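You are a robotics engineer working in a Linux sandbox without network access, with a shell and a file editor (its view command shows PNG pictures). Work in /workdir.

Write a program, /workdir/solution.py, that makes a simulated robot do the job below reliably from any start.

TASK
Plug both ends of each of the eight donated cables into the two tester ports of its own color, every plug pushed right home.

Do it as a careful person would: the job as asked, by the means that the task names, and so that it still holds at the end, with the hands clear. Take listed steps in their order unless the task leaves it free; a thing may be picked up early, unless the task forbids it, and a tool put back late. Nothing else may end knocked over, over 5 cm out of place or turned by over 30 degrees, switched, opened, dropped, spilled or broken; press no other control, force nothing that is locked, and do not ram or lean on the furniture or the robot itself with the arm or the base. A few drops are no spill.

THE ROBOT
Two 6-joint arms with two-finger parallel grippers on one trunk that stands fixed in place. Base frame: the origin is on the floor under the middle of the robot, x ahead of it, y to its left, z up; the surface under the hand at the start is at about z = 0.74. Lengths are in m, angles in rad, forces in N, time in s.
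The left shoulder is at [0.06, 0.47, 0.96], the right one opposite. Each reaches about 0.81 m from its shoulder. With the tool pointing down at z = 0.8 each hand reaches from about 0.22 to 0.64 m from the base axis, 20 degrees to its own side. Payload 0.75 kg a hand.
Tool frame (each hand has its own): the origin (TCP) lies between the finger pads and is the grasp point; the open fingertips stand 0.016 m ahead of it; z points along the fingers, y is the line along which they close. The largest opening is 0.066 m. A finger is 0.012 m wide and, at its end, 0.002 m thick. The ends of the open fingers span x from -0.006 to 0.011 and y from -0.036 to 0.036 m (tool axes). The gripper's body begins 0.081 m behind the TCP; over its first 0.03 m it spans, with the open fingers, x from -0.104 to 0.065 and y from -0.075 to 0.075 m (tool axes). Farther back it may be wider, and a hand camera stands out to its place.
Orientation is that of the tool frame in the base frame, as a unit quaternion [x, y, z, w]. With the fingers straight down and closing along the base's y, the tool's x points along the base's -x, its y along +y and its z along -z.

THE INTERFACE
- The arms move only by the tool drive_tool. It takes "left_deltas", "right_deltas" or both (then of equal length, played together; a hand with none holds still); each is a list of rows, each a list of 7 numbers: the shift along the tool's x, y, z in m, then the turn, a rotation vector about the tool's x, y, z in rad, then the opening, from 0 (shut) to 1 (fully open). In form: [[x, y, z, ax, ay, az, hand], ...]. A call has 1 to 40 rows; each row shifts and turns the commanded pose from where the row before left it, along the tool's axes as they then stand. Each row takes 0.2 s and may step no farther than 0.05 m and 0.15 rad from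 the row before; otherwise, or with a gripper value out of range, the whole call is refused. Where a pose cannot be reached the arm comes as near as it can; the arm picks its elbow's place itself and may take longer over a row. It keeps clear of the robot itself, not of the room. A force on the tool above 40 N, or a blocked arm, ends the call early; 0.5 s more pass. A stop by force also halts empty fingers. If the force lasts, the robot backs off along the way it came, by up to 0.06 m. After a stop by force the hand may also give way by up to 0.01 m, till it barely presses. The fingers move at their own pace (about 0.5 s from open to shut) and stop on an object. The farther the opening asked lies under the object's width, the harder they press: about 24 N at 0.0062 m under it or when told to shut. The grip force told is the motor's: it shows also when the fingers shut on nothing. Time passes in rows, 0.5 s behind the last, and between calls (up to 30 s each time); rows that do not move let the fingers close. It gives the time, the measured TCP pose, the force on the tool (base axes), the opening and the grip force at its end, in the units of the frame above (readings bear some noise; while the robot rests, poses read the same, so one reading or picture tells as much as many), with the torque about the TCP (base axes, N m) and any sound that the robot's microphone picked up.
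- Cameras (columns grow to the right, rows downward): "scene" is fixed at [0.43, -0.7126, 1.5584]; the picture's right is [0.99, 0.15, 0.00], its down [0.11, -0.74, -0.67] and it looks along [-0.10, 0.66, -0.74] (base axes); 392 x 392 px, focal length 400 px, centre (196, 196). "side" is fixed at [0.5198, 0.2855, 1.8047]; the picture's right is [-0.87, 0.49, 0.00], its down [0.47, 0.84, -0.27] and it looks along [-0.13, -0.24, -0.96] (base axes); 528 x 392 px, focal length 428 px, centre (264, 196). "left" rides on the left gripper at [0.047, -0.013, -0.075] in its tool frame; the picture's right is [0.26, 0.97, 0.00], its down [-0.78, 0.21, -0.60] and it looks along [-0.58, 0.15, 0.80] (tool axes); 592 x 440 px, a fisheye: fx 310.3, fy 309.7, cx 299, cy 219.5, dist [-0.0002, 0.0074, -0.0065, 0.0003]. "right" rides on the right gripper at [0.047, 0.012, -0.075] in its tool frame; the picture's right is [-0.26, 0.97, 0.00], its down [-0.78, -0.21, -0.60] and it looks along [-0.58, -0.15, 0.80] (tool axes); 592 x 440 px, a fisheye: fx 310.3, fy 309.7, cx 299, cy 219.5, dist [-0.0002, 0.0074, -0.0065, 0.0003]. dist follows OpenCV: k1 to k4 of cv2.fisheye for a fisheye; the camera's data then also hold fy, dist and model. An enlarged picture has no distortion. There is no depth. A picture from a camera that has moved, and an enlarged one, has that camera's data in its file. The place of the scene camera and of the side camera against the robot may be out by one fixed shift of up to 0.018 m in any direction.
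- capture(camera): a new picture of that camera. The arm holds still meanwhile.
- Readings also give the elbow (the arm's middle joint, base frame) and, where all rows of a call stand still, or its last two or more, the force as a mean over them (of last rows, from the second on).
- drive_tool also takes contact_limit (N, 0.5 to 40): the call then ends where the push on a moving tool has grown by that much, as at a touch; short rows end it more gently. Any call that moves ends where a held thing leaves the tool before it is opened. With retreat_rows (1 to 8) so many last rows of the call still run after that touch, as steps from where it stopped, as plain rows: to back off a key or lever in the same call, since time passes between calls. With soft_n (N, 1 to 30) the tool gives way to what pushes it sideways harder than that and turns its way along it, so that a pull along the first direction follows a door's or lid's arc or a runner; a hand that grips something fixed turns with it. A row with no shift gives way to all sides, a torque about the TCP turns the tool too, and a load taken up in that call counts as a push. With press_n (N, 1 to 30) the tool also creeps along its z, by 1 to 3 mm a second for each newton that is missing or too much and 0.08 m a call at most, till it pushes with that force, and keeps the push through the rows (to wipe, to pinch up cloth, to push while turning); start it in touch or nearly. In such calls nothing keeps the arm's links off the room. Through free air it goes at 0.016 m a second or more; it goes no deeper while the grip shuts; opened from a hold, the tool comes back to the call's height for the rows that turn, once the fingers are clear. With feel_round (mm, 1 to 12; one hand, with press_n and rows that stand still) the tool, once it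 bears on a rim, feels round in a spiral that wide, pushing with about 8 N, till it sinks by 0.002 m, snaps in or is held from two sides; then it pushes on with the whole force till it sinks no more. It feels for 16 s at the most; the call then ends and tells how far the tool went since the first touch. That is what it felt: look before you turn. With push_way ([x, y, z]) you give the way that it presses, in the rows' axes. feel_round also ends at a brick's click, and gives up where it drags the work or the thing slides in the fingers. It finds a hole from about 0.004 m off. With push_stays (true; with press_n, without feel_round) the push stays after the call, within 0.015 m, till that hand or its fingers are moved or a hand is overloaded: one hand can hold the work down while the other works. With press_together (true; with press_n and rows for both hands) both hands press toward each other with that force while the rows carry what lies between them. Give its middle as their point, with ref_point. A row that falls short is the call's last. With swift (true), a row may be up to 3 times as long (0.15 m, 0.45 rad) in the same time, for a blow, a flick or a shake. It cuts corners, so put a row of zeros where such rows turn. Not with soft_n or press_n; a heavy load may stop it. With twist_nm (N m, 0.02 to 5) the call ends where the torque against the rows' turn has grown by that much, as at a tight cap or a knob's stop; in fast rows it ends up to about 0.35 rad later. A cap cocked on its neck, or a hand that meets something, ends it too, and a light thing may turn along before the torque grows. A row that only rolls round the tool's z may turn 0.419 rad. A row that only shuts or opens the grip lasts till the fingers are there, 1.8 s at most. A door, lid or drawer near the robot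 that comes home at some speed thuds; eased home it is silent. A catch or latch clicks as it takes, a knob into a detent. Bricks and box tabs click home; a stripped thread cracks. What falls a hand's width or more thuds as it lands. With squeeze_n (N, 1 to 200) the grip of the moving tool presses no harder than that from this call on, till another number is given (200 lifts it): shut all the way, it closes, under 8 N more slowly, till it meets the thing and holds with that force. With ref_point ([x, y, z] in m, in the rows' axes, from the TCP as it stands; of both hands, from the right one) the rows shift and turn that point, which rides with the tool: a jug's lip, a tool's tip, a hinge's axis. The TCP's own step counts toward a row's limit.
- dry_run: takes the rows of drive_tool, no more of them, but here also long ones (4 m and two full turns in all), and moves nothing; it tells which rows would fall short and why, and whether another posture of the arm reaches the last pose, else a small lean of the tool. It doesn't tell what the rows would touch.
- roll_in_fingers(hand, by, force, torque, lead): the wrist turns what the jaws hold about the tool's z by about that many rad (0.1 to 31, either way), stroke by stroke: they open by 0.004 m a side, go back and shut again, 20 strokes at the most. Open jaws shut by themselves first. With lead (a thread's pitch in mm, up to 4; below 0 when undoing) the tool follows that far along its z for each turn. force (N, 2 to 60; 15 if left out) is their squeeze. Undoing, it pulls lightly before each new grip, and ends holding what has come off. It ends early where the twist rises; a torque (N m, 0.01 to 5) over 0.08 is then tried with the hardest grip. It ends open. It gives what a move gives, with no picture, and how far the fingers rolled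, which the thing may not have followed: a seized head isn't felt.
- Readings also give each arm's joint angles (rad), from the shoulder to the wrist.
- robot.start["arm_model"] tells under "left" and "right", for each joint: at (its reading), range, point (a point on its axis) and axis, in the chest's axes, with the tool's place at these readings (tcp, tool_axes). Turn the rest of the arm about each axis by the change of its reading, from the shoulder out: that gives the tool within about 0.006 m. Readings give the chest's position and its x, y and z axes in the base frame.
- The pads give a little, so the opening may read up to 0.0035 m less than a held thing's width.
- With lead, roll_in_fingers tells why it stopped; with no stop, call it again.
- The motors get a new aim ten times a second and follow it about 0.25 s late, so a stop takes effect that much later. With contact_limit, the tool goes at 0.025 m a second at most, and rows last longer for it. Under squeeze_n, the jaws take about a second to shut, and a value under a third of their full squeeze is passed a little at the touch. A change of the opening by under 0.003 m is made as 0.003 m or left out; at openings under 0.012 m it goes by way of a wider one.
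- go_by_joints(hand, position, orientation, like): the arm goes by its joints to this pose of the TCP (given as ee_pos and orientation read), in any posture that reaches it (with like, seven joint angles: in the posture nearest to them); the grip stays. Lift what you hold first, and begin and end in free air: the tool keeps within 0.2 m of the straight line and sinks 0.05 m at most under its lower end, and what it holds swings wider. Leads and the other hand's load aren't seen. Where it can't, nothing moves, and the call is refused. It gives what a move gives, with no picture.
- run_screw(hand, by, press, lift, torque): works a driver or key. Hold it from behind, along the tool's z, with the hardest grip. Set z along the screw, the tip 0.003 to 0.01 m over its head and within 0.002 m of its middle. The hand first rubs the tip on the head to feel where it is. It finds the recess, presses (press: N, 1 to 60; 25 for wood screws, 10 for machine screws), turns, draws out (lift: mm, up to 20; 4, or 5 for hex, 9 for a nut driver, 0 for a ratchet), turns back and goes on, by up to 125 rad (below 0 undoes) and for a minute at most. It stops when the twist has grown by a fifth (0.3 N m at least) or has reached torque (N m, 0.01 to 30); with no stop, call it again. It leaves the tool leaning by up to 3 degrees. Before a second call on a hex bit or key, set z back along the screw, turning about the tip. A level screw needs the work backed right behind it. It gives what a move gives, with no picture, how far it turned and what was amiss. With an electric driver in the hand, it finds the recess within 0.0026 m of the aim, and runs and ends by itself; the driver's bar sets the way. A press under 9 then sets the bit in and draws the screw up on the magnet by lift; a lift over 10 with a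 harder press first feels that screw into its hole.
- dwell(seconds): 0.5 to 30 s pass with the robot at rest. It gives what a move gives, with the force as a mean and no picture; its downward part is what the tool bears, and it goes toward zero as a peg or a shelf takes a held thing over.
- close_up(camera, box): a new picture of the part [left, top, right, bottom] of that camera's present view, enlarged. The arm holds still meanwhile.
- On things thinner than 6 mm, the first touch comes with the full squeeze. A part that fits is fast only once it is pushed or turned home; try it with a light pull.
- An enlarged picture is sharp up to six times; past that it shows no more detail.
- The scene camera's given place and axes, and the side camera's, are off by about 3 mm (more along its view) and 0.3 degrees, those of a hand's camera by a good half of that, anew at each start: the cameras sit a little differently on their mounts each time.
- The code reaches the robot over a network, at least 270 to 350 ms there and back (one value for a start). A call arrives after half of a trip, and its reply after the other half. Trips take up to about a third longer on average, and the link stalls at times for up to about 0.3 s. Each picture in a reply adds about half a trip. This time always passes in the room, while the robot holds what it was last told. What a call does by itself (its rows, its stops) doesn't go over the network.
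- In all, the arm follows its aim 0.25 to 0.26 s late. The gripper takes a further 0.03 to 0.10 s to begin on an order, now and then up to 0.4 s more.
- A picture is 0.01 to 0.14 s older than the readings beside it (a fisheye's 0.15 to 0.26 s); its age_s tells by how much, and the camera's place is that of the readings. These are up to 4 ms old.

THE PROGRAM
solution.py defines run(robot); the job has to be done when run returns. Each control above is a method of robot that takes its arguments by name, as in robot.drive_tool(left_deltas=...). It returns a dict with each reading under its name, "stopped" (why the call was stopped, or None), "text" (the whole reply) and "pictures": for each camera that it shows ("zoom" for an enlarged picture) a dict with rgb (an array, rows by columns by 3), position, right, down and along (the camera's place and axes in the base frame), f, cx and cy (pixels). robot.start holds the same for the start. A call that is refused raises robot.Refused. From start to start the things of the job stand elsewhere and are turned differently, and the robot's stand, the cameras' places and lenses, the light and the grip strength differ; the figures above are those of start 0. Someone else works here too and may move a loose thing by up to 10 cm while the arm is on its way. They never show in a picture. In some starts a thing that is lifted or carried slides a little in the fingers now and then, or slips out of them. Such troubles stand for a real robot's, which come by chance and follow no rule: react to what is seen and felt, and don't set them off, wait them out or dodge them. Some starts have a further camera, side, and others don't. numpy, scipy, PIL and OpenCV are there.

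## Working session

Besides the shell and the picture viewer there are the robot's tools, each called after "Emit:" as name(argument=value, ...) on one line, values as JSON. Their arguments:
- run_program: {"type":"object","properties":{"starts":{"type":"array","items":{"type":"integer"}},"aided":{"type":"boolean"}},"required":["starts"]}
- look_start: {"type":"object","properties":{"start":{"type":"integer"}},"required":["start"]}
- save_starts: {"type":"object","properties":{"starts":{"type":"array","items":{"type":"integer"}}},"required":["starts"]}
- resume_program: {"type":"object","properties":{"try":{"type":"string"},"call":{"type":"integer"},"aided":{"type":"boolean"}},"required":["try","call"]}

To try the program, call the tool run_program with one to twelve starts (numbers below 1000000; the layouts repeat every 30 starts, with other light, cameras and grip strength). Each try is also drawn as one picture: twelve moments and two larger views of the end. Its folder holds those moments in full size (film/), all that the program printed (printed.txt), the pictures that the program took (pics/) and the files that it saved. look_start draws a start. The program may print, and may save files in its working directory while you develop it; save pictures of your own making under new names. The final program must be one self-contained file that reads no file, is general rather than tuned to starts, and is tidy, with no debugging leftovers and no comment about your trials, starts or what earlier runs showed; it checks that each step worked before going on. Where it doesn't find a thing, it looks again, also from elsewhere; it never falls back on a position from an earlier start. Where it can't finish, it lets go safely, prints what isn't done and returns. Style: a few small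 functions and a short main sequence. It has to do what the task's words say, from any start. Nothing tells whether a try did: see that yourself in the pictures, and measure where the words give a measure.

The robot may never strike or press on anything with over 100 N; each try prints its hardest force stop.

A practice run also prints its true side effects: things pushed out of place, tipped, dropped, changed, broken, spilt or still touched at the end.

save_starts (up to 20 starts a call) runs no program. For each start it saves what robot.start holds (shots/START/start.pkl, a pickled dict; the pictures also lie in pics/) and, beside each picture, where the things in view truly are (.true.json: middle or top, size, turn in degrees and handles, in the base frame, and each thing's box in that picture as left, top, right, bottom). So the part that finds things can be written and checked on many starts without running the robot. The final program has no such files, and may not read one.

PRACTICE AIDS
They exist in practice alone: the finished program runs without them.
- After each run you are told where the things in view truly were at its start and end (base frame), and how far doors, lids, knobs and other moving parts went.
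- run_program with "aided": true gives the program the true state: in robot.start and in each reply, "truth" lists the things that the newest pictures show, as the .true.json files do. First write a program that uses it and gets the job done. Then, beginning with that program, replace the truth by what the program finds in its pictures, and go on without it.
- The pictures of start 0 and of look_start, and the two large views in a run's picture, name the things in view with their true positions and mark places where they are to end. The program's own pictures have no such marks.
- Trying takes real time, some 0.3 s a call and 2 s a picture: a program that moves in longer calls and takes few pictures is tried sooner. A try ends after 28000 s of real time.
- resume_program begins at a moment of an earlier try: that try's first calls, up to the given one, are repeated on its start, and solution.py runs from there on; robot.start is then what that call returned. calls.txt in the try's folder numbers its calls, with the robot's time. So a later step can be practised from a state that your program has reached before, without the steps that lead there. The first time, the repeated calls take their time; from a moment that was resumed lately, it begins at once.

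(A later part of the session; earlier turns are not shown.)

```bash
cd /workdir && cat src/f_act.py
```

```text
# ---------------------------------------------------------------- seeing a plug closely

RESTING = [0.005, 0.005, 1e-4, 1e-4, 1e-4, 0.15]
LOOSE = [0.005, 0.005, 0.003, 0.3, 0.15, 0.15]
JUST_TAKEN = [0.001, 0.001, 0.0004, 0.003, 0.01, 0.003]
FIRM = [0.0005, 0.0003, 0.0005, 0.003, 0.1, 0.003]
SLID = [0.003, 0.001, 0.0015, 0.003, 0.1, 0.003]
SEATED = [0.004, 0.0004, 0.0004, 0.001, 0.01, 0.01]


def identify(zoom, plug):
    """How well the best kind and pose fit the picture, and that plug; lying flat is preferred."""
    fits = []
    for kind in dict.fromkeys(PORT_KINDS[plug.colour]):
        trials = [(0, RESTING, 0.06)] + [(roll, LOOSE, 0) for roll in ((0,) if kind.round else (0, -0.7, 0.7, 1.57))]
        for roll, slack, bonus in trials:
            height = max(abs(np.sin(roll)) * kind.width, np.cos(roll) * kind.height) / 2
            start = pose([*plug.where[:2, 3], height], turn("z", heading(plug.where)) @ turn("x", roll))
            where, share = fit_plug(zoom, plug.colour, kind, start, slack, (0.005, 0.003, 0.0015, 0.001))
            fits.append((share + bonus, Plug(plug.colour, kind, unrolled(where) if kind.round else where)))
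    print("  fits", np.round([f[0] for f in fits], 2))  #DEV
    return max(fits, key=lambda fit: fit[0])


def points_backward(zoom, plug):
    """Whether the cable shows at the end that was taken for the tip."""
    axis = np.outer([1, -1], np.linspace(0.022, 0.027, 8))[..., None] * FORWARD
    front, rear = colour_signal(zoom.sample(zoom.project(carry(plug.where, axis))), plug.colour).mean(1)
    return front > 1.2 * max(rear, 0.04)


def inspect(hand, plug):
    """Looks at a plug from just above it; gives it as it truly lies and what lies around it."""
    hovers = [(shifted(tool_pose(plug.where[:3, 3], heading(plug.where) * share, tilt) @ pose([0, 0, -0.08]),
                       UP * 0.08 * (1 - np.cos(tilt))), 10 * (1 - share) + 8 * abs(tilt - 0.25))
              for share in (1, 0.5, 0) for tilt in TILTS]
    cost, hover = min(((hand.effort(hover) + cost, hover) for hover, cost in hovers), key=lambda option: option[0])
    if cost == np.inf:
        raise Setback("the plug is out of reach")
    hand.opening = 0.05
    hand.travel(hover)
    table = TableMap(hand.look())
    near = [where for _, where in spot_plugs(table, plug.colour) if distance(where, plug.where) < 0.02]
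    zoom = hand.look_at(plug.where[:3, 3], 0.036)
    share, seen = identify(zoom, plug)
    if share < 0.8 and near:
        share, seen = max((share, seen), identify(zoom, plug._replace(where=near[0])), key=lambda fit: fit[0])
    if points_backward(zoom, seen):
        share, seen = identify(zoom, seen._replace(where=seen.where @ pose(rotation=turn("z", np.pi))))
    print("  inspect", seen.kind.name, fmt(seen.where), "share %.2f" % share)  #DEV
    draw(seen.kind, seen.where)  #DEV
    if share < 0.45:
        raise Mirage(plug)
    return seen, table


def measure(hand, slack):
    """Finds where the held plug sits between the fingers now; it may have slid or swung there."""
    expected = hand.pose @ hand.held
    zoom = hand.look_at(expected[:3, 3], 0.03)

    def fit(start, slack):
        return fit_plug(zoom, hand.plug.colour, hand.plug.kind, start, slack, (0.003, 0.0015, 0.001), "ends")

    where, share = fit(expected, slack)
    if share < 0.25 or distance(where, expected) > 0.002:
        where, share = max([(where, share + 0.02)] + [fit(expected @ twist([x, 0, 0, 0, pitch, 0]), SLID)
                                                      for x in (0, -0.004, 0.004, -0.008, 0.008) for pitch in (0, -0.25, 0.25)],
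                           key=lambda fit: fit[1])
    draw(hand.plug.kind, expected, where)  #DEV
    print("  measure", fmt(inverse(expected) @ where), "share %.2f" % share)  #DEV
    if share < 0.19:
        raise Setback("the plug doesn't show in the fingers")
    hand.held = inverse(hand.pose) @ where


def sound_ports(hand, colour):
    """Looks at a colour's panel; gives how deep a plug sits in each of its ports that has one."""
    hand.opening = FULL_OPENING
    hand.travel(min((tool_pose([-0.1, panel_y(colour), 0.14], 0, tilt) for tilt in TILTS[3:]), key=lambda tool: hand.effort(tool) // 35))
    hand.look()
    zoom, depths = hand.look_at(np.array([-0.02, panel_y(colour), PORT_Z]), 0.05), {}
    for port in (Port(colour, 1), Port(colour, -1)):
        kind = port_kind(port)
        where, share = max((fit_plug(zoom, colour, kind, seated(port, depth), SEATED, (0.003, 0.0015, 0.001), "rear")
                            for depth in np.arange(kind.tip, 0, -0.003)), key=lambda fit: fit[1])
        print("  port", port.side, fmt(inverse(seated(port)) @ where), "share %.2f" % share)  #DEV
        if share > 0.13:
            depths[port] = where[0, 3] + HALF_BODY + kind.tip
    return depths


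# ---------------------------------------------------------------- moving a plug

LIFT = 0.018


def reach_down(hand, tool, opening):
    """Brings the open fingers along their own length to this pose, exactly, and shuts them."""
    hand.opening = opening
    hand.move(tool @ pose([0, 0, -0.06]), tool @ pose([0, 0, -0.03]))
    lead = hand.arrive(tool @ pose([0, 0, -0.019]), tool[:3, 2], 0.0008, 3)
    hand.follow(hand.angles_for(tool) + lead, stride=0.005, soft_n=30)
    print("  at grip", fmt(inverse(tool) @ hand.pose))  #DEV
    hand.grip(0.0)


def pick(hand, plug, table, tilt, skew=0.0):
    """Takes a plug by its body, where the fingers have the most room."""
    half = 500 * plug.kind.width
    along = 0 if skew else min((-0.002, -0.005, 0.001, -0.008), key=lambda along: 4000 * abs(along + 0.002) + crowding(
        table, plug.where, (1000 * along - 8, 1000 * along + 6), (half + 2, half + 8)))
    where = skewed(plug.where, skew)
    reach_down(hand, grip_pose(where, tilt, along), plug.kind.width / np.cos(skew) + 0.012 * np.tan(skew) + 0.009)
    print("  width %.1f of %.1f" % (1000 * hand.width, 1000 * plug.kind.width), "along", 1000 * along)  #DEV
    if abs(hand.width + 0.0011 - plug.kind.width) > 0.0008:
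        raise Setback("the fingers don't hold the plug by its sides")
    held = inverse(hand.pose) @ where
    hand.plug = plug
    hand.held = pose(held[:3, 3] * (1, 0, 1), FINGERS_DOWN @ turn("y", -np.arctan2(-held[2, 0], -held[0, 0])))


def route(hand, goal, shut_lanes):
    """Poses that take the held plug low over the table to goal, round the back of plugged cables."""
    start = hand.pose @ hand.held
    ways = [at_height(start, max(start[2, 3] + 0.008, goal[2, 3]))]
    line = np.linspace(start[:3, 3], goal[:3, 3], 30)[5:]
    if any(in_lane(line, colour).any() for colour in shut_lanes) and start[0, 3] < LOOP_X:
        ways.append(pose([start[0, 3], *goal[1:3, 3]], goal[:3, :3]))
    return ways + [goal]


def let_go(hand):
    hand.plug = None
    hand.grip(min(max(hand.width + 0.009, 0.018), FULL_OPENING))
    back = hand.pose @ pose([0, 0, -0.03])
    hand.move(hand.pose @ pose([0, 0, -0.02]), at_height(back, max(TRAVEL_Z, back[2, 3] + 0.02)))


def lay(hand, place, shut_lanes):
    hand.bring(*route(hand, shifted(place, UP * LIFT), shut_lanes), shifted(place, UP * 0.0005))
    let_go(hand)


# ---------------------------------------------------------------- plugging in

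STEP, MOST_FORCE, ENTERED = 0.002, 28, 0.003
AIMS = np.array([(0, 0, 0), (0, 0.0008, -0.0008), (0, -0.0008, 0.0008), (0, 0.0008, 0.0008), (0, -0.0008, -0.0008)])


def tip_offset(hand, port):
    """Where the held plug's tip is, from the mouth of its port."""
    return carry(inverse(port_pose(port)) @ hand.pose @ hand.held, [HALF_BODY + port_kind(port).tip, 0, 0])


def axis_of(hand, port, roll, aside):
    """The tool's pose as a function of the held plug's depth in the port."""
    return lambda depth: shifted(seated(port, depth, roll), aside) @ inverse(hand.held)


def approach(hand, port, roll, aside):
    """Lines the tip up just before the mouth; gives the joint lead that keeps it moving straight."""
    axis = axis_of(hand, port, roll, aside)
    hand.move(axis(-0.02))
    hand.look()
    for _ in range(3):
        lead = hand.arrive(axis(-0.008), FORWARD, 0.0005, 2)
        for depth in (-0.005, -0.003, -0.0015):
            goal = hand.angles_for(axis(depth))
            hand.follow(goal + lead, stride=0.003, soft_n=30)
            lead = lead + 0.5 * (goal - hand.angles)
        print("   near", np.round(1000 * tip_offset(hand, port), 1))  #DEV
        if np.linalg.norm((tip_offset(hand, port) - aside)[1:]) < 0.0007:
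            break
    return lead


def push(hand, port, roll, aside, lead, first_force=5, overshoot=0.002):
    """Pushes straight in, by short steps and with growing force, till the plug snaps home, sticks or slips."""
    axis, force, trim = axis_of(hand, port, roll, aside), 0.0, np.zeros(6)
    depth = tip_offset(hand, port)[0]
    trace = ""  #DEV
    for _ in range(60):
        here = hand.angles_for(axis(depth))
        trim = 0.8 * trim + 0.3 * (here - hand.angles)
        strain = force * hand.read[:3, :3] @ hand.pose[0, :3] @ hand.chain.forward(here)[1][:3] / STIFFNESS
        if hand.command(hand.angles_for(axis(depth + STEP)) + lead + trim + strain, stride=0.003, soft_n=30):
            return
        offset = tip_offset(hand, port) - aside
        gained, depth = offset[0] - depth, offset[0]
        trace += " %.1f,%.1f,%.1f@%d/%d" % (*(1000 * tip_offset(hand, port)), force, np.linalg.norm(hand.wrench[:3]))  #DEV
        limit = min(first_force + 4000 * max(depth - 0.001, 0), MOST_FORCE)
        if (hand.snapped or force >= limit or depth > port_kind(port).tip + overshoot or abs(offset[1:]).max() > 0.0035
                or np.linalg.norm(hand.wrench[:3]) > 37):
            break
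        force = np.clip(force + 1500 * (0.0015 - gained), 0, limit) * (depth > -0.001)
    print("  push" + trace, "SNAP" if hand.snapped else "no")  #DEV
    hand.command(hand.angles_for(axis(depth)) + SAG + trim, stride=0.003, soft_n=30)


def feel_in(hand, port, roll, lead):
    """Feels round for the mouth with the tip, then pushes on from where it sank."""
    if not hand.drive([np.zeros(6)] * 2, press_n=4, feel_round=3, push_way=[float(v) for v in hand.pose[0, :3]]):
        hand.sense_aim()
    print("  felt", np.round(1000 * tip_offset(hand, port), 1), hand.snapped, hand.reply["stopped"], [l for l in hand.reply["text"].splitlines() if "felt" in l or "touch" in l])  #DEV
    if not hand.snapped:
        push(hand, port, roll, tip_offset(hand, port) * (0, 1, 1), lead, 10)


def insert(hand, port, roll, shut_lanes):
    """Brings the held plug to its port, pushes it in as far as it goes and lets go."""
    measure(hand, JUST_TAKEN)
    low = at_height(seated(port, -0.025 if hand.held[2, 0] < 0.5 else -0.045), 0.021)
    hand.bring(*route(hand, low, shut_lanes))
    for aside in AIMS:
        hand.look()
        measure(hand, FIRM)
        if hand.effort(seated(port, None, roll) @ inverse(hand.held)) > 50:
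            raise Setback("the plug has swung in the fingers")
        hand.snapped = False
        lead = approach(hand, port, roll, aside)
        push(hand, port, roll, aside, lead)
        if not hand.snapped and tip_offset(hand, port)[0] < ENTERED and not hand.plug.kind.round:
            feel_in(hand, port, roll, lead)
        if hand.snapped or tip_offset(hand, port)[0] > ENTERED:
            return let_go(hand)
        hand.bring(seated(port, -0.015, roll), low, stride=0.006)
    raise Setback("the plug won't go in")


def press_home(hand, port, depth):
    """Pushes a plug that is part of the way in from behind its shoulder, where the fingers can't slip."""
    along = -HALF_BODY - 0.007
    (_, roll), tilt = min(zip(port_efforts(hand, port, along), TILTS))
    tool = seated(port, depth, roll) @ hold(tilt, along)
    hand.travel(at_height(tool @ pose([0, 0, -0.06]), TRAVEL_Z + 0.01))
    hand.look()
    reach_down(hand, tool, 0.018)
    print("  press width %.1f" % (1000 * hand.width), "tilt %d" % np.degrees(tilt))  #DEV
    hand.held, hand.snapped = inverse(hold(tilt, along)), False
    signs = np.sign(hand.angles_for(shifted(tool, 0.003 * FORWARD)) - hand.angles_for(tool))
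    if 0.002 < hand.width < 0.0095:
        push(hand, port, roll, np.zeros(3), SAG + FRICTION * signs, MOST_FORCE, 0.008)
    let_go(hand)
```

```bash
cd /workdir && cat src/g_job.py src/y_dev.py tools/go.sh tools/build.sh
```

```text
# ---------------------------------------------------------------- the job

ORDER = (0, 1, 2, 7, 6, 5, 3, 4)
PORTS = [Port(colour, side) for colour in range(8) for side in (1, -1)]


class Bench:
    """The two hands, the state of the ports and what was last seen on the table."""

    def __init__(self, robot):
        self.hands = [Hand(robot, "left"), Hand(robot, "right")]
        self.filled, self.home, self.plugs, self.mirages, self.tables, self.efforts = set(), set(), [], [], [], {}

    def use(self, hand):
        for other in self.hands:
            if other is not hand and not other.parked:
                other.travel(self.parking(other))
                other.parked = True
        return hand

    def parking(self, hand):
        return tool_pose([-0.2, self.middle() + 0.33 * hand.sign, 0.25])

    def hand_near(self, y):
        return self.hands[int(y < self.middle())]

    def middle(self):
        """Where the robot's middle plane meets the tester."""
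        return np.mean([carry(hand.calibration.origin(), [0.4, 0, TABLE_Z])[1] for hand in self.hands])

    def shut_lanes(self, but=None):
        return {port.colour for port in self.filled} - {but}

    def open_ports(self, colour):
        return [port for port in PORTS if port.colour == colour and port not in self.filled]

    def loose(self, colour):
        return [plug for plug in self.plugs if plug.colour == colour]


def calibrate(bench):
    """Each hand looks at the tester from several places, which shows how its arm's readings are off."""
    for hand in bench.hands:
        bench.use(hand)
        for x, y, z, yaw in ((-0.25, 0.3, 0.2, 0), (-0.25, 0.18, 0.18, 0.26), (-0.25, 0.05, 0.18, -0.17),
                             (-0.13, 0.1, 0.11, 0.17), (-0.12, 0.28, 0.1, -0.17)):
            hand.move(tool_pose([x, bench.middle() + hand.sign * y, z], hand.sign * yaw, 0.3))
            hand.look()
    bench.efforts = {(hand.side, port): port_efforts(hand, port) for hand in bench.hands for port in PORTS}


def overlaps(plug, others):
    """Whether one of the others, of the same colour, takes up the same place."""
    return any(other.colour == plug.colour and np.all(abs(inverse(other.where) @ plug.where)[:2, 3] < (0.024, 0.011))
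               for other in others)


def survey(bench, colour):
    """Finds the loose plugs around a colour's ports, looking farther afield till that colour's are all seen."""
    bench.tables, sightings = [], []
    lane = np.clip(panel_y(colour), -0.28, 0.28)
    for count, (x, aside) in enumerate(((-0.25, 0), (-0.15, 0), (-0.2, 0.12), (-0.2, -0.12), (-0.2, 0.3), (-0.2, -0.3))):
        y = np.clip(lane + aside, -0.38, 0.38)
        hand = bench.use(bench.hand_near(y))
        hand.opening = FULL_OPENING
        hand.travel(min((tool_pose([x, y, 0.19], 0, tilt) for tilt in TILTS[:6]), key=lambda tool: hand.effort(tool) // 35))
        bench.tables.append(TableMap(hand.look()))
        sightings += [(score, Plug(c, PORT_KINDS[c][0], where)) for c in range(8) if bench.open_ports(c)
                      for score, where in spot_plugs(bench.tables[-1], c) if abs(where[1, 3] - y) < 0.25]
        bench.plugs = []
        for score, plug in sorted(sightings, key=lambda sighting: -sighting[0]):
            if (score > (1.0 if count < 3 else 0.85) and len(bench.loose(plug.colour)) < len(bench.open_ports(plug.colour))
                    and not overlaps(plug, bench.plugs + bench.mirages)):
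                bench.plugs.append(plug)
        if count and len(bench.loose(colour)) == len(bench.open_ports(colour)):
            break
    print(" survey", count + 1, *["%s(%d %d %d)" % (COLOURS[p.colour][:3], *(1000 * p.where[:2, 3]), np.degrees(heading(p.where))) for p in sorted(bench.plugs, key=lambda p: p.colour) if abs(p.where[1, 3] - lane) < 0.2])  #DEV


def free_places(bench, plug, wish, shut_lanes):
    """Places where a plug can be laid down, the best first."""
    points = np.mgrid[BACK_X - 0.015:-0.09:0.0075, -0.42:0.421:0.0075].reshape(2, -1).T
    cost = np.linalg.norm(points - wish, axis=1)
    for table in bench.tables:
        others = cv2.blur((table.things & (table.labels != plug.colour)).astype(np.float32), (33, 45))
        cost += 0.3 * table.read(others, points) / len(bench.tables)
    for colour in shut_lanes:
        cost[np.any([in_lane(points + margin, colour) for margin in ((0.02, 0), (0, 0.012), (0, -0.012))], axis=0)] = np.inf
    for other in bench.plugs:
        if not overlaps(other, [plug]):
            cost[np.all(abs(points - other.where[:2, 3]) < (0.055, 0.033), axis=1)] = np.inf
    return [pose([*points[i], plug.kind.height / 2]) for i in np.argsort(cost)[:400] if cost[i] < np.inf]


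def relocate(bench, plug, wish, shut_lanes, port=None):
    """Lays a plug down near the wished place; with a port, where it can be taken to that port from."""
    hand = bench.use(min(bench.hands, key=lambda hand: min(plan_handling(hand, plug.where)[0], 90)
                         + min(plan_handling(hand, pose([*wish, 0.006]))[0], 45)))
    plug, table = inspect(hand, plug)
    for place in free_places(bench, plug, wish, shut_lanes)[::2]:
        if (min(hand.effort(grip_pose(place, tilt)) for tilt in TILTS[::3]) < 40
                and (port is None or inserter(bench, place, port))):
            effort, tilt, skew = plan_handling(hand, plug.where, place)
            if effort < 90:
                print("  to", fmt(place)[:2], hand.side, "tilt %d skew %d" % (np.degrees(tilt), np.degrees(skew)))  #DEV
                pick(hand, plug, table, tilt, skew)
                return lay(hand, place, bench.shut_lanes(plug.colour))
    raise Setback("there is no place to lay the plug")


def inserter(bench, where, port):
    """The hand that can take a plug from there and push it into the port with ease, if there is one."""
    effort, hand = min(((plan_insertion(hand, where, bench.efforts[hand.side, port])[0], hand) for hand in bench.hands),
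                       key=lambda option: option[0])
    easiest = min(min(bench.efforts[hand.side, port])[0] for hand in bench.hands)
    return hand if effort < 1.2 * max(31, easiest + 3) else None


def plug_in(bench, plug, port):
    """Takes a plug to its port, or first to where a hand can do that."""
    hand = inserter(bench, plug.where, port)
    if hand:
        plug, table = inspect(bench.use(hand), plug)
        if plug.kind != port_kind(port):
            port = Port(port.colour, -port.side)
    if hand is None or inserter(bench, plug.where, port) is None:
        return relocate(bench, plug, (-0.16, port_pose(port)[1, 3]), bench.shut_lanes(plug.colour), port)
    effort, tilt, roll = plan_insertion(hand, plug.where, bench.efforts[hand.side, port])
    print("  insert", port, hand.side, "effort %.0f tilt %d roll %d" % (effort, np.degrees(tilt), np.degrees(roll)))  #DEV
    if port in bench.filled or effort == np.inf:
        raise Setback("the plug can't be taken to its port")
    pick(hand, plug, table, tilt)
    insert(hand, port, roll, bench.shut_lanes(plug.colour))
    if hand.snapped:
        bench.filled.add(port)
        bench.home.add(port)
    else:
        review(bench, port.colour)


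def next_step(bench, colour, done):
    """Does the one thing that this cable needs next."""
    survey(bench, colour)
    outward = 1 if panel_y(colour) > 0 else -1
    mine = sorted(bench.loose(colour), key=lambda plug: -outward * plug.where[1, 3])
    port = max(bench.open_ports(colour), key=lambda port: outward * port.side)
    in_the_way = [plug for plug in bench.plugs if plug.colour != colour and in_lane(plug.where[:3, 3], colour)]
    if not mine:
        raise Setback("the plug can't be found")
    if in_the_way and done["cleared"] < 5:
        done["cleared"] += 1
        plug = max(in_the_way, key=lambda plug: plug.where[0, 3])
        print(" clear", COLOURS[plug.colour])  #DEV
        return relocate(bench, plug, (BACK_X, plug.where[1, 3]), bench.shut_lanes() | {colour})
    if len(mine) == 2 and outward * (port_pose(port)[1, 3] - mine[1].where[1, 3]) < 0.025 and not done["spread"]:
        done["spread"] += 1
        print(" spread")  #DEV
        room = 0.05 if colour + outward in bench.shut_lanes() else 0.08
        wish = (min(mine[1].where[0, 3], -0.1), port_pose(port)[1, 3] - outward * room)
        return relocate(bench, mine[1], wish, bench.shut_lanes(colour))
    plug_in(bench, mine[0], port)


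def review(bench, colour):
    """Sees which of a colour's ports have a plug, and presses home those that aren't known to be."""
    depths = sound_ports(bench.use(bench.hand_near(panel_y(colour))), colour)
    bench.filled = {port for port in bench.filled if port.colour != colour} | set(depths)
    bench.home &= bench.filled - {port for port, depth in depths.items() if depth < port_kind(port).tip - 0.0015}
    for port in set(depths) - bench.home:
        hand = bench.use(min(bench.hands, key=lambda hand: min(bench.efforts[hand.side, port])))
        press_home(hand, port, depths[port])
        if hand.snapped or depths[port] > port_kind(port).tip - 0.0006:
            bench.home.add(port)


def recover(bench):
    """Sets down whatever a hand still holds and takes the hands up out of the way."""
    for hand in bench.hands:
        for _ in range(3):
            try:
                if hand.plug and hand.width > 0.003:
                    back = shifted(hand.pose, FORWARD * min(0, -0.09 - hand.pose[0, 3]))
                    hand.move(back, shifted(back, UP * (0.003 - carry(back, FINGER_TIPS)[:, 2].min())), stride=0.01)
                if hand.pose[2, 3] < TRAVEL_Z - 0.02 or not hand.opening:
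                    let_go(hand)
                if hand.angles[4] < 0 or abs(hand.angles[3]) > 1.7:
                    hand.move(at_height(hand.pose, 0.2))
                    hand.straighten(bench.parking(hand))
                break
            except Setback as reason:
                print("  recover", reason)  #DEV
                hand.plug = None


def plug_cable(bench, colour):
    """Works on one cable till both its plugs are home or too much has gone wrong."""
    done, setbacks, unsure = {"cleared": 0, "spread": 0}, 0, False
    bench.mirages = []
    for _ in range(20):
        print(COLOURS[colour], "t=%d" % max(h.reply["time_s"] for h in bench.hands), mark(bench))  #DEV
        try:
            if unsure or not bench.open_ports(colour):
                review(bench, colour)
            unsure = False
            if all(port in bench.home for port in PORTS if port.colour == colour):
                return
            if bench.open_ports(colour):
                next_step(bench, colour, done)
        except Mirage as mirage:
            print("  MIRAGE")  #DEV
            bench.mirages.append(mirage.args[0])
        except Setback as reason:
            print("  SETBACK", reason)  #DEV
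            recover(bench)
            setbacks, unsure = setbacks + 1, True
            if setbacks > 3:
                return


def run(robot):
    bench = Bench(robot)
    calibrate(bench)
    for colour in LOG.get('order', ORDER):
        plug_cable(bench, colour)
    bench.use(None)
    print("open:", [port for port in PORTS if port not in bench.home])


# DEV
import pickle, time
np.set_printoptions(precision=2, suppress=True, linewidth=200)
LOG = {"pics": {}, "calls": 0, "t0": time.time()}


def fmt(T):
    return np.round(np.r_[T[:3, 3] * 1000, np.degrees(Rotation.from_matrix(T[:3, :3]).as_euler("xyz"))], 1)


def mark(bench):
    robots = [h.robot for h in bench.hands]
    for h in bench.hands:
        h.robot = None
    tables, bench.tables = bench.tables, []
    views = [h.view for h in bench.hands]
    import copy
    for h in bench.hands:
        h.view = copy.copy(h.view); h.view.rgb = None; h.reply = {k: v for k, v in h.reply.items() if k != "pictures"}
    state = pickle.dumps(bench)
    for h, v in zip(bench.hands, views):
        h.view = v
    bench.tables = tables
    for h, r in zip(bench.hands, robots):
        h.robot = r
    import zlib
    open("state_%d.z" % LOG["calls"], "wb").write(zlib.compress(state, 1))
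    pickle.dump(LOG, open("log.pkl", "wb"))
    return "call %d real %d" % (LOG["calls"], time.time() - LOG["t0"])


class Counted:
    def __init__(self, robot):
        self.robot, self.start = robot, robot.start

    def __getattr__(self, name):
        def call(**kw):
            LOG["calls"] += 1
            return getattr(self.robot, name)(**kw)
        return call


def logged(method):
    def wrapped(hand, *args):
        view = method(hand, *args)
        LOG["pics"][LOG["calls"]] = dict(pose=view.pose, tool=hand.pose, gains=view.gains, side=hand.side, kind=method.__name__, args=args)
        return view
    return wrapped


def draw(kind, *wheres):
    LOG["pics"][max(LOG["pics"])]["draw"] = [(kind, w, c) for w, c in zip(wheres[::-1], ((0, 255, 255), (255, 0, 255)))]


_drive = Hand.drive


def drive(hand, steps, **options):
    before = hand.angles
    out = _drive(hand, steps, **options)
    LOG.setdefault("drives", []).append(dict(call=LOG["calls"], side=hand.side, before=before, aim=hand.chain.solve(hand.aim, hand.angles)[0],
        angles=hand.angles, wrench=hand.wrench, held=hand.held, plug=hand.plug, snapped=hand.snapped, options=options, rows=len(steps), t=hand.reply["time_s"], real=time.time(), pose=hand.pose, width=hand.width, stopped=out))
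    return out


Hand.drive = drive
Hand.look, Hand.look_at = logged(Hand.look), logged(Hand.look_at)
_run = run


def run(robot):
    try:
        _run(Counted(robot))
    finally:
        print("cpu %d" % time.process_time())
        print((" " * 100 + "\n") * 40)
        pickle.dump(LOG, open("log.pkl", "wb"))
#!/bin/bash
# freeze the present build and point solution.py at it; extra lines from $1
cd /workdir; bash tools/build.sh; python3 -c "import core" || exit 1
n=core_$(date +%d%H%M%S); cp core.py frozen/$n.py
printf "import sys; sys.path[:0]=['/workdir/frozen']\nfrom $n import *\n$1\n" > solution.py; cat solution.py
#!/bin/bash
cd /workdir; cat src/[a-y]_*.py > core.py
```

```bash
cd /workdir && cat src/b_tester.py src/c_plug.py src/c_spot.py
```

```text
# ---------------------------------------------------------------- the tester

def face_edges():
    """Points on the face's printed edges, their bright-to-dark directions and the colour of the bright side."""
    rows = []

    def rectangle(y, half, sign, colour, corner):
        for side in (-1, 1):
            rows.extend((y + t, PORT_Z + side * half[1], 0, side * sign, colour)
                        for t in np.arange(corner - half[0], half[0] - corner + 1e-4, 0.0035))
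            rows.extend((y + side * half[0], PORT_Z + t, side * sign, 0, colour)
                        for t in np.arange(corner - half[1], half[1] - corner + 1e-4, 0.0025))

    for colour in range(8):
        rectangle(panel_y(colour), PANEL_HALF, 1, colour, 0.0057)
        for side in (-1, 1):
            rectangle(panel_y(colour) + side * PORT_OFFSET, BEZEL_HALF, -1, colour, 0.0039)
    for y in np.arange(-0.37, 0.371, 0.005):
        rows += [(y, FACE_BOTTOM, 0, 1, GREY), (y, FACE_TOP, 0, -1, GREY)]
    rows = np.array(rows)
    flat = np.zeros((len(rows), 1))
    colours = np.where(rows[:, 4] == WHITE, GREY, rows[:, 4]).astype(int)
    return np.hstack([flat, rows[:, :2]]), np.hstack([flat, rows[:, 2:4]]), colours


FACE_POINTS, FACE_NORMALS, FACE_COLOURS = face_edges()


def match_face(view, reach):
    """Looks up to reach pixels either side of each model edge for the real one."""
    pixels = view.project(FACE_POINTS)
    along = view.project(FACE_POINTS + 1e-4 * np.cross(FACE_NORMALS, (1, 0, 0))) - pixels
    across = view.project(FACE_POINTS + 1e-4 * FACE_NORMALS) - pixels
    normals = unit(along[:, ::-1] * (1, -1))
    scale = np.sum(normals * across, axis=1) * 10
    normals *= np.sign(scale)[:, None]
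    index = np.flatnonzero(view.inside(pixels, 4) & (abs(scale) > 0.3))
    if not len(index):
        return index, np.zeros((0, 2)), np.zeros((0, 2))
    offsets = np.arange(-reach - 4, reach + 4.1, 0.5)
    profile = view.sample(pixels[index, None] + normals[index, None] * offsets[:, None])
    value = profile.max(2)
    strength, place = find_steps(value, 3)
    bright, dark = np.roll(value, 5, 1), np.roll(value, -5, 1)
    labels = np.roll(classify(profile), 5, 1)
    strength *= (labels == FACE_COLOURS[index, None]) & (bright > 1.4 * dark) & (dark > 0.02)
    strength *= abs(offsets) <= reach
    best = np.argmax(np.minimum(strength, 0.1) * (1 - 0.3 * abs(offsets) / reach) + 0.02 * strength, axis=1)
    rows = np.arange(len(index))
    found = strength[rows, best] > 0.03
    index, shift = index[found], offsets[0] + 0.5 * place[rows, best][found]
    return index, pixels[index] + normals[index] * shift[:, None], normals[index]


def snap_face(view, reach):
    """Turns the view by up to reach pixels so that the panels' colours lie inside their model edges."""
    panel = abs(FACE_POINTS[:, 2] - PORT_Z) < 0.03
    bright = view.project((FACE_POINTS - 0.0025 * FACE_NORMALS)[panel])
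    dark = view.project((FACE_POINTS + 0.0025 * FACE_NORMALS)[panel])
    seen = view.inside(bright, -reach) & (np.linalg.norm(bright - dark, axis=1) > 1.5)
    labels = np.pad(classify(view.rgb), 3 * reach + 200, constant_values=DARK)
    shifts = np.stack(np.meshgrid(*[np.arange(-reach, reach + 1, 2)] * 2), -1).reshape(-1, 2)

    def shows(pixels):
        at = np.clip(np.rint(pixels[seen]), -2 * reach - 190, view.size + 2 * reach + 190).astype(int)
        at = at[None] + shifts[:, None] + 3 * reach + 200
        return labels[at[..., 1], at[..., 0]] == FACE_COLOURS[panel][seen]

    score = (shows(bright) & ~shows(dark)) @ np.where(FACE_COLOURS[panel][seen] == GREY, 0.4, 1)
    du, dv = shifts[np.argmax(score * (1 - 0.2 * np.linalg.norm(shifts, axis=1) / reach))] / view.focal
    view.pose = view.pose @ twist([0, 0, 0, dv, -du, 0])


def track_face(view, expected, prior, reaches):
    """Fits the view's pose to the face, as a step from the expected pose.

    Gives the step, its covariance, and how many coloured edge points agree with it.
    """
    step, doubt, agree = untwist(inverse(expected) @ view.pose), prior, 0
    for reach in reaches:
        index, pixels, normals = match_face(view, reach)
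        if len(index) < 12:
            return step, prior, 0

        def residuals(x):
            return np.sum((view.project(FACE_POINTS[index], expected @ twist(x)) - pixels) * normals, axis=1)

        step, doubt = robust_fit(residuals, prior, max(0.25 * reach, 0.7), step)
        view.pose = expected @ twist(step)
        agree = np.sum((abs(residuals(step)) < 0.8) & (FACE_COLOURS[index] != GREY))
    return step, doubt, agree


def search_tester(view):
    """Candidate poses of the tester in the base frame, best first, from the colours of its panels and top strips."""
    points, colours = [], []
    for colour in (c for c in range(8) if c != WHITE):
        y = panel_y(colour)
        points += [(0, y + dy, PORT_Z + dz) for dy, dz in ((0, 0), (-0.03, 0.014), (0.03, -0.014))]
        points += [(0.016, y + dy, FACE_TOP) for dy in (-0.03, 0, 0.03)]
        colours += [colour] * 6
    labels = classify(view.rgb)
    maps = np.array([cv2.GaussianBlur((labels == c).astype(np.float32), (0, 0), 2.5) for c in range(8)])
    maps = np.minimum(maps, 0.5)
    shifts = np.stack(np.meshgrid(np.arange(0.36, 0.76, 0.007), np.arange(-0.3, 0.3, 0.01),
                                  TABLE_Z + np.array([-0.02, 0, 0.02])), -1).reshape(-1, 3)
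    found = []
    for yaw in np.radians(np.arange(-24, 25, 3)):
        pixels = view.project((np.array(points) @ turn("z", yaw).T)[None] + shifts[:, None])
        column, row = np.moveaxis(np.clip(np.rint(pixels), 0, view.size - 1).astype(int), -1, 0)
        score = (maps[colours, row, column] * view.inside(pixels)).sum(1)
        found.append((score.max(), pose(shifts[score.argmax()], turn("z", yaw))))
    return [where for _, where in sorted(found, key=lambda item: -item[0])[:4]]


def locate_tester(view):
    """Sets the view's pose with no prior knowledge; gives the number of edge points that agree."""
    results = []
    for where in search_tester(view):
        view.pose = inverse(where) @ view.read
        agree = track_face(view, view.pose, spread([0.02] * 3, [0.05] * 3), (8, 6, 4, 3, 2, 2))[2]
        results.append((agree, view.pose))
    agree, view.pose = max(results, key=lambda item: item[0])
    return agree


# ---------------------------------------------------------------- plugs

Kind = namedtuple("Kind", "name round width height tip")
USB_A = Kind("USB-A", False, 0.017, 0.0109, 0.009)
USB_C = Kind("USB-C", False, 0.014, 0.0102, 0.006)
NETWORK = Kind("network", False, 0.015, 0.0138, 0.013)
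VIDEO = Kind("video", False, 0.021, 0.0118, 0.009)
SMALL_JACK = Kind("small jack", True, 0.0122, 0.0122, 0.014)
LARGE_JACK = Kind("large jack", True, 0.0147, 0.0147, 0.030)
BARREL = Kind("barrel", True, 0.0128, 0.0128, 0.010)
PORT_KINDS = ((USB_A, USB_C), (NETWORK,) * 2, (SMALL_JACK,) * 2, (VIDEO,) * 2,
              (LARGE_JACK,) * 2, (USB_C,) * 2, (BARREL,) * 2, (USB_A, BARREL))
HALF_BODY, SLEEVE_LENGTH, CORNER = 0.014, 0.012, 0.0019


def ring(x, radius, count=32):
    angles = np.arange(count) * 2 * np.pi / count
    return np.c_[np.full(count, x), radius * np.cos(angles), radius * np.sin(angles)]


def body_points(kind):
    """Points whose hull is the plug's body; the origin is its middle, x points to the tip."""
    core = np.array([HALF_BODY, kind.width / 2, kind.height / 2]) - CORNER
    if kind.round:
        front = [ring(core[0] + CORNER * np.sin(a), core[1] + CORNER * np.cos(a)) for a in np.linspace(0, np.pi / 2, 4)]
        return np.vstack(front + [ring(-0.0123, kind.width / 2), ring(-HALF_BODY, core[1])])
    eighth = unit(np.array([(i, j, 4 - i - j) for i in range(5) for j in range(5 - i)], float))
    signs = np.array([(i, j, k) for i in (-1, 1) for j in (-1, 1) for k in (-1, 1)])
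    return ((core + CORNER * eighth)[None] * signs[:, None]).reshape(-1, 3)


SLEEVE = np.vstack([ring(-HALF_BODY, 0.0044, 12), ring(-HALF_BODY - SLEEVE_LENGTH, 0.0028, 12)])


def outline(view, kind, where, count=120):
    """Evenly spaced points of the body's silhouette: in the plug's frame, in the picture, and their outward normals."""
    points = body_points(kind)
    pixels = view.project(carry(where, points))
    hull = cv2.convexHull(pixels.astype(np.float32), returnPoints=False)[:, 0]
    hull = np.r_[hull, hull[0]]
    sides = np.diff(pixels[hull], axis=0)
    run = np.r_[0, np.cumsum(np.linalg.norm(sides, axis=1))]
    at = (np.arange(count) + 0.5) * run[-1] / count
    points = np.transpose([np.interp(at, run, axis) for axis in points[hull].T])
    normals = unit(sides[np.searchsorted(run, at) - 1][:, ::-1] * (1, -1))
    pixels = view.project(carry(where, points))
    normals *= np.sign(np.sum(normals * (pixels - pixels.mean(0)), axis=1))[:, None]
    sleeve = cv2.convexHull(view.project(carry(where, SLEEVE)).astype(np.float32))
    free = np.array([cv2.pointPolygonTest(sleeve, (float(u), float(v)), True) < -0.008 * run[-1] for u, v in pixels])
    keep = free & view.inside(pixels, 3)
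    return points[keep], pixels[keep], normals[keep]


def colour_signal(rgb, colour):
    """How strongly each pixel shows the given cable colour."""
    if colour == WHITE:
        return 2 * rgb.min(-1) - rgb.max(-1)
    pure = cv2.cvtColor(np.float32([[[HUES[colour], 1, 1]]]), cv2.COLOR_HSV2RGB)[0, 0]
    axis = unit(pure - pure.mean())
    chroma = rgb - rgb.mean(-1, keepdims=True)
    along = chroma @ axis
    return along - 2 * np.maximum(abs(chroma @ np.cross(axis, unit(np.ones(3)))) - 0.15 * along, 0)


def match_outline(view, colour, kind, where, reach, part):
    """Finds the body's real edge within reach (m) of each silhouette point of that part: all, ends or rear."""
    points, pixels, normals = outline(view, kind, where)
    if part != "all":
        across = unit(view.project(carry(where, points + (0, 1e-4, 0))) - pixels)
        clear = (points[:, 0] < -0.009) | (abs(np.sum(across * normals, axis=1)) < 0.5 if part == "ends" else points[:, 0] < -0.004)
        points, pixels, normals = points[clear], pixels[clear], normals[clear]
    if not len(points):
        return points, pixels, normals
    per_metre = view.focal[0] / np.linalg.norm(where[:3, 3] - view.pose[:3, 3])
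    pace = max(0.5, per_metre * reach / 25)
    reach, width = max(reach * per_metre, 2), int(np.clip(2.5 / pace, 2, 4))
    offsets = np.arange(-reach - (width + 2) * pace, reach + (width + 2.5) * pace, pace)
    signal = colour_signal(view.sample(pixels[:, None] + normals[:, None] * offsets[:, None]), colour)
    strength, place = find_steps(ndimage.gaussian_filter1d(signal, 0.7 / pace, axis=1), width)
    level = np.percentile(signal[:, 0], 70)
    if colour == WHITE:
        strength *= np.roll(signal, width, 1) > 0.6 * level
    else:
        strength *= np.roll(signal, -2 * width, 1) < 0.6 * np.roll(signal, 2 * width, 1)
    best, rows = np.argmax(strength * (1 - 0.4 * abs(offsets) / reach), axis=1), np.arange(len(points))
    found = strength[rows, best] > max(0.025, (0.05 if colour == WHITE else 0.15) * level)
    shift = offsets[0] + pace * place[rows, best]
    return points[found], (pixels + normals * shift[:, None])[found], normals[found]


def fit_plug(view, colour, kind, where, slack, reaches, part="all"):
    """Moves a plug's pose, within slack (its own axes), onto its silhouette; gives the pose and the share that agrees.

    A seventh unknown lets the silhouette swell or shrink a little, as it does with light and blur.
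    """
    step, share = np.zeros(7), 0.0
    per_metre = view.focal[0] / np.linalg.norm(where[:3, 3] - view.pose[:3, 3])
    for reach in reaches:
        points, pixels, normals = match_outline(view, colour, kind, where @ twist(step), reach, part)
        if len(points) < 12:
            return where, 0.0

        def residuals(x):
            return np.sum((view.project(carry(where @ twist(x), points)) - pixels) * normals, axis=1) + x[6] * per_metre

        step, _ = robust_fit(residuals, spread(slack, 5e-5), max(0.2 * reach * per_metre, 0.7), step)
        share = np.sum(abs(residuals(step)) < max(0.0003 * per_metre, 0.8)) / 120
    return where @ twist(step), share


# ---------------------------------------------------------------- the table from above

class TableMap:
    """What a view shows on the table, as colour labels on a millimetre grid; rows run along x, columns along y."""

    ORIGIN, SHAPE = np.array([-0.42, -0.56]), (460, 1120)

    def __init__(self, view):
        x, y = np.indices(self.SHAPE) * 0.001 + self.ORIGIN[:, None, None]
        pixels = view.project(np.dstack([x, y, np.full(self.SHAPE, 0.006)]))
        rgb = view.sample(pixels)
        self.labels = classify(rgb)
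        self.seen = view.inside(pixels) & ((x < -0.006) | (abs(y) > FACE_HALF_LENGTH + 0.01))
        light = cv2.GaussianBlur(rgb.min(2), (0, 0), 0.7)
        plain = ndimage.binary_erosion((self.labels == GREY) & self.seen, iterations=2)
        unshaded = cv2.morphologyEx(np.where(plain, light, 1), cv2.MORPH_CLOSE, np.ones((9, 9)))
        table = cv2.morphologyEx(unshaded, cv2.MORPH_OPEN, np.ones((41, 41)))
        self.labels[(self.labels == GREY) & (light > 1.13 * table + 0.01)] = WHITE
        chroma = np.ptp(rgb, axis=2)
        self.labels[(self.labels == PINK) & (chroma < 0.5 * cv2.dilate(chroma, np.ones((5, 5))))] = GREY
        self.labels[~self.seen] = DARK
        self.things = self.labels < DARK

    def cells(self, points):
        return np.clip(np.rint((points[..., :2] - self.ORIGIN) * 1000), 0, np.array(self.SHAPE) - 1).astype(int)

    def read(self, grid, points):
        return grid[tuple(np.moveaxis(self.cells(points), -1, 0))]


def patch(x_range, y_range, mirror=False):
    points = np.mgrid[x_range[0]:x_range[1] + 0.1:2, y_range[0]:y_range[1] + 0.1:2].reshape(2, -1).T / 1000
    return np.vstack([points, points * (1, -1)]) if mirror else points


def spot_plugs(table, colour):
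    """Rough poses of this colour's plugs, each with its score, best first."""
    gaps = ndimage.label(table.labels != colour)[0]
    mine = ((gaps == 0) | (np.bincount(gaps.ravel()) < 400)[gaps]).astype(np.float32)
    bulk = cv2.GaussianBlur(mine, (0, 0), 4)
    evidence = cv2.GaussianBlur(np.maximum(mine, 0.4 * (table.labels != GREY), dtype=np.float32), (0, 0), 0.8)
    half = 500 * max(kind.width for kind in PORT_KINDS[colour])
    core = 500 * min(kind.width for kind in PORT_KINDS[colour]) // 1 - 1
    parts = ((patch((-11, 11), (-core, core)), 1), (patch((-11, 11), (half + 2, half + 4), True), -0.5),
             (patch((-24, -16), (-1, 1)), 0.3), (patch((-26, -19), (6, 8), True), -0.3),
             (patch((16, 20), (-4, 4)), -0.4))
    points = np.vstack([part for part, _ in parts])
    weights = np.hstack([np.full(len(part), weight / len(part)) for part, weight in parts])
    yaws, shifts = np.radians(np.arange(-180, 180, 7.5)), np.mgrid[-9:10:1.5, -9:10:1.5].reshape(2, -1).T / 1000
    turned = np.array([points @ turn("z", yaw)[:2, :2].T for yaw in yaws])
    peaks = np.argwhere((bulk > 0.5) & (bulk == cv2.dilate(bulk, np.ones((11, 11)))))
    lumpy = bulk - cv2.GaussianBlur(mine, (0, 0), 14)
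    found = []
    for peak in peaks[np.argsort(-lumpy[tuple(peaks.T)])][:10] * 0.001 + table.ORIGIN:
        score = table.read(evidence, peak + shifts[:, None, None] + turned) @ weights
        shift, yaw = np.unravel_index(score.argmax(), score.shape)
        found.append((score.max(), pose([*(peak + shifts[shift]), 0.006], turn("z", yaws[yaw]))))
    kept = []
    for score, where in sorted(found, key=lambda item: -item[0]):
        if score > 0.75 and all(np.linalg.norm(where[:2, 3] - other[:2, 3]) > 0.012 for _, other in kept):
            kept.append((score, where))
    return kept
```

```bash
cd /workdir && cat tools/brief.py tools/drives.py tools/pics.py tools/dev.py; nproc; ls runs | tail -30; cat solution.py
```

```text
import sys,re,glob
f=sorted(glob.glob('/workdir/runs/%s*'%sys.argv[1]))[0]+'/printed.txt'
lo=int(sys.argv[2]) if len(sys.argv)>2 else 0; hi=int(sys.argv[3]) if len(sys.argv)>3 else 99999
skip=('fits','at grip','near') if len(sys.argv)<5 else ()
call=0
for l in open(f):
    l=l.rstrip()
    m=re.search(r'call (\d+) real',l)
    if m: call=int(m.group(1)); l=l[:l.index(' real')]
    if not l or not lo<=call<=hi or l.strip().startswith(skip): continue
    if l.startswith('  push') and skip:
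        t=l.split()[1:]
        if len(t)>7: l='  push '+' '.join(t[:2]+['..%d..'%len(t)]+t[-4:])
    print(re.sub(r'\s+',' ',l).replace('[ ','[').replace('Port(colour=','P(').replace('side=','')[:260])
"""usage: drives.py run lo hi"""
import sys; sys.path[:0]=['/workdir','/workdir/tools']
from dev import *
from core import *
def chains(run):
    import re
    s=int(re.search(r'start(\d+)',folder(run)).group(1))
    st=pickle.load(open('/workdir/shots/%d/start.pkl'%(s%30),'rb'))
    return {k:Chain(st,k) for k in ('left','right')}
def sensed(ch,d): return SAG-d['wrench']@ch[d['side']].forward(d['angles'])[1]/STIFFNESS
if __name__=='__main__':
    np.set_printoptions(precision=1,suppress=True,linewidth=220)
    L=log_of(sys.argv[1]); ch=chains(sys.argv[1])
    for d in L['drives']:
        if int(sys.argv[2])<=d['call']<=int(sys.argv[3]):
            print(d['call'],d['side'][0],d['rows'],'S' if 'soft_n' in d['options'] else 'F' if 'press_n' in d['options'] else '-',fmt(d['pose']),'q',np.round(d['angles'],2).tolist(),'lag',np.round(1000*(d['aim']-d['angles'])).astype(int),'sensed',np.round(1000*sensed(ch,d)).astype(int),'F',np.round(d['wrench'][:3]),'w%.1f'%(1000*d['width']),(d['stopped'] or '')[:50])
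"""usage: pics.py run first-last|a,b,c [zoom|full|all] [cols] [height] -> v/a.png"""
import sys; sys.path[:0]=['/workdir','/workdir/tools']
from dev import *
import core
P=pictures(sys.argv[1]); want=set()
for part in sys.argv[2].split(','):
    a=[int(x) for x in part.split('-')]; want|=set(range(a[0],a[-1]+1))
which=sys.argv[3] if len(sys.argv)>3 else 'all'; cols=int(sys.argv[4]) if len(sys.argv)>4 else 4; h=int(sys.argv[5]) if len(sys.argv)>5 else 300
ims=[]
for n,(f,e) in P.items():
    if n in want and (which=='all' or (which=='zoom')==('zoom' in f)):
        im=np.array(Image.open(f).convert('RGB')); k=h/im.shape[0]; im=cv2.resize(im,None,fx=k,fy=k,interpolation=cv2.INTER_AREA)
        for kind,where,col in e.get('draw',[]):
            for p in core.outline(view_of((f,e)),kind,where,60)[1]: cv2.circle(im,(int(p[0]*k),int(p[1]*k)),1,col,-1)
        cv2.putText(im,str(n),(3,15),0,0.5,(0,255,255),1); ims.append(im)
save(grid(ims,cols),'v/a.png'); print(len(ims))
import json, numpy as np, cv2, glob, pickle
from PIL import Image
np.set_printoptions(precision=4,suppress=True,linewidth=170)
def load(path):
    path=path.replace('.png','')
    d=json.load(open(path+'.json')); d={k:(np.array(v) if isinstance(v,list) else v) for k,v in d.items()}
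    d['rgb']=np.array(Image.open(path+'.png').convert('RGB')); return d
def save(a,path,scale=1):
    a=np.asarray(a)
    if a.dtype!=np.uint8: a=np.clip(a*(255 if a.max()<=1.5 else 1),0,255).astype(np.uint8)
    if scale!=1: a=cv2.resize(a,None,fx=scale,fy=scale,interpolation=cv2.INTER_CUBIC if scale>1 else cv2.INTER_AREA)
    Image.fromarray(a).save(path)
def grid(ims,cols):
    ims=[np.dstack([i]*3) if i.ndim==2 else i for i in ims]
    h=max(i.shape[0] for i in ims); w=max(i.shape[1] for i in ims)
    M=np.zeros((h*((len(ims)+cols-1)//cols),w*cols,3),np.uint8)
    for k,i in enumerate(ims): M[(k//cols)*h:(k//cols)*h+i.shape[0],(k%cols)*w:(k%cols)*w+i.shape[1]]=i
    return M
class _U(pickle.Unpickler):
    def find_class(self, module, name):
        return super().find_class('core' if module.startswith('core') else module, name)
def unpickle(data):
    import io; return _U(io.BytesIO(data)).load()
def folder(run): return sorted(glob.glob('/workdir/runs/%s*'%run))[0]
def log_of(run): return unpickle(open(folder(run)+'/log.pkl','rb').read())
def pictures(run):
    """call number -> (file, log entry)"""
    run=sorted(glob.glob('/workdir/runs/%s*'%run))[0]
    log=unpickle(open(run+'/log.pkl','rb').read())
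    files=[f for f in sorted(glob.glob(run+'/pics/*.png'),key=lambda f:int(f.split('/')[-1].split('_')[0])) if not f.split('/')[-1].startswith('000_')]
    keys=sorted(log['pics'])
    if len(files)>len(keys)+3: files=files[-len(keys):]
    return {k:(f,log['pics'][k]) for k,f in zip(keys,files)}
def view_of(entry):
    import core
    f,e=entry; v=core.View(load(f),e['gains']); v.pose=e['pose']; return v
2
003_start0
004_start0
005_start0
006_start0
006_start1
007_start0
008_start0
009_start0
009_start7
010_start2
011_start2
012_start2
013_start2
014_start2
015_start2
016_start2
017_start8
018_start8
019_start0
019_start2
019_start3
020_start2
021_start0
021_start1
021_start2
021_start3
021_start5
021_start8
022_start2
023_start0
import sys; sys.path[:0]=['/workdir']
from core import *
def run(robot):
    b=Bench(robot); L,R=b.hands; b.use(L); h=L
    h.move(tool_pose([-0.15,b.middle()+0.2,0.12],0,0.3))
    out=[]
    for z in (0.76,0.84):
     for y in (-0.12,-0.06,0,0.06,0.12,0.18,0.26,0.36):
      for tilt in (0,15,30,45):
        for yaw in ((-90,-45,0,45,90) if z<0.8 else (0,)):
            T=[tool_pose([x,y,z],np.radians(yaw),np.radians(tilt)) for x in np.arange(0.44,0.14,-0.01)]
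            now=h.aim; rows=[]
            for t in T:
                rows.append([float(v) for v in untwist(inverse(now)@t)]+[0.4]); now=t
            try: r=robot.dry_run(left_deltas=rows)['text']
            except robot.Refused as e: r='REFUSED '+str(e)
            out.append((z,y,tilt,yaw,r))
    pickle.dump(out,open('dry.pkl','wb'))
    print(out[53])
```

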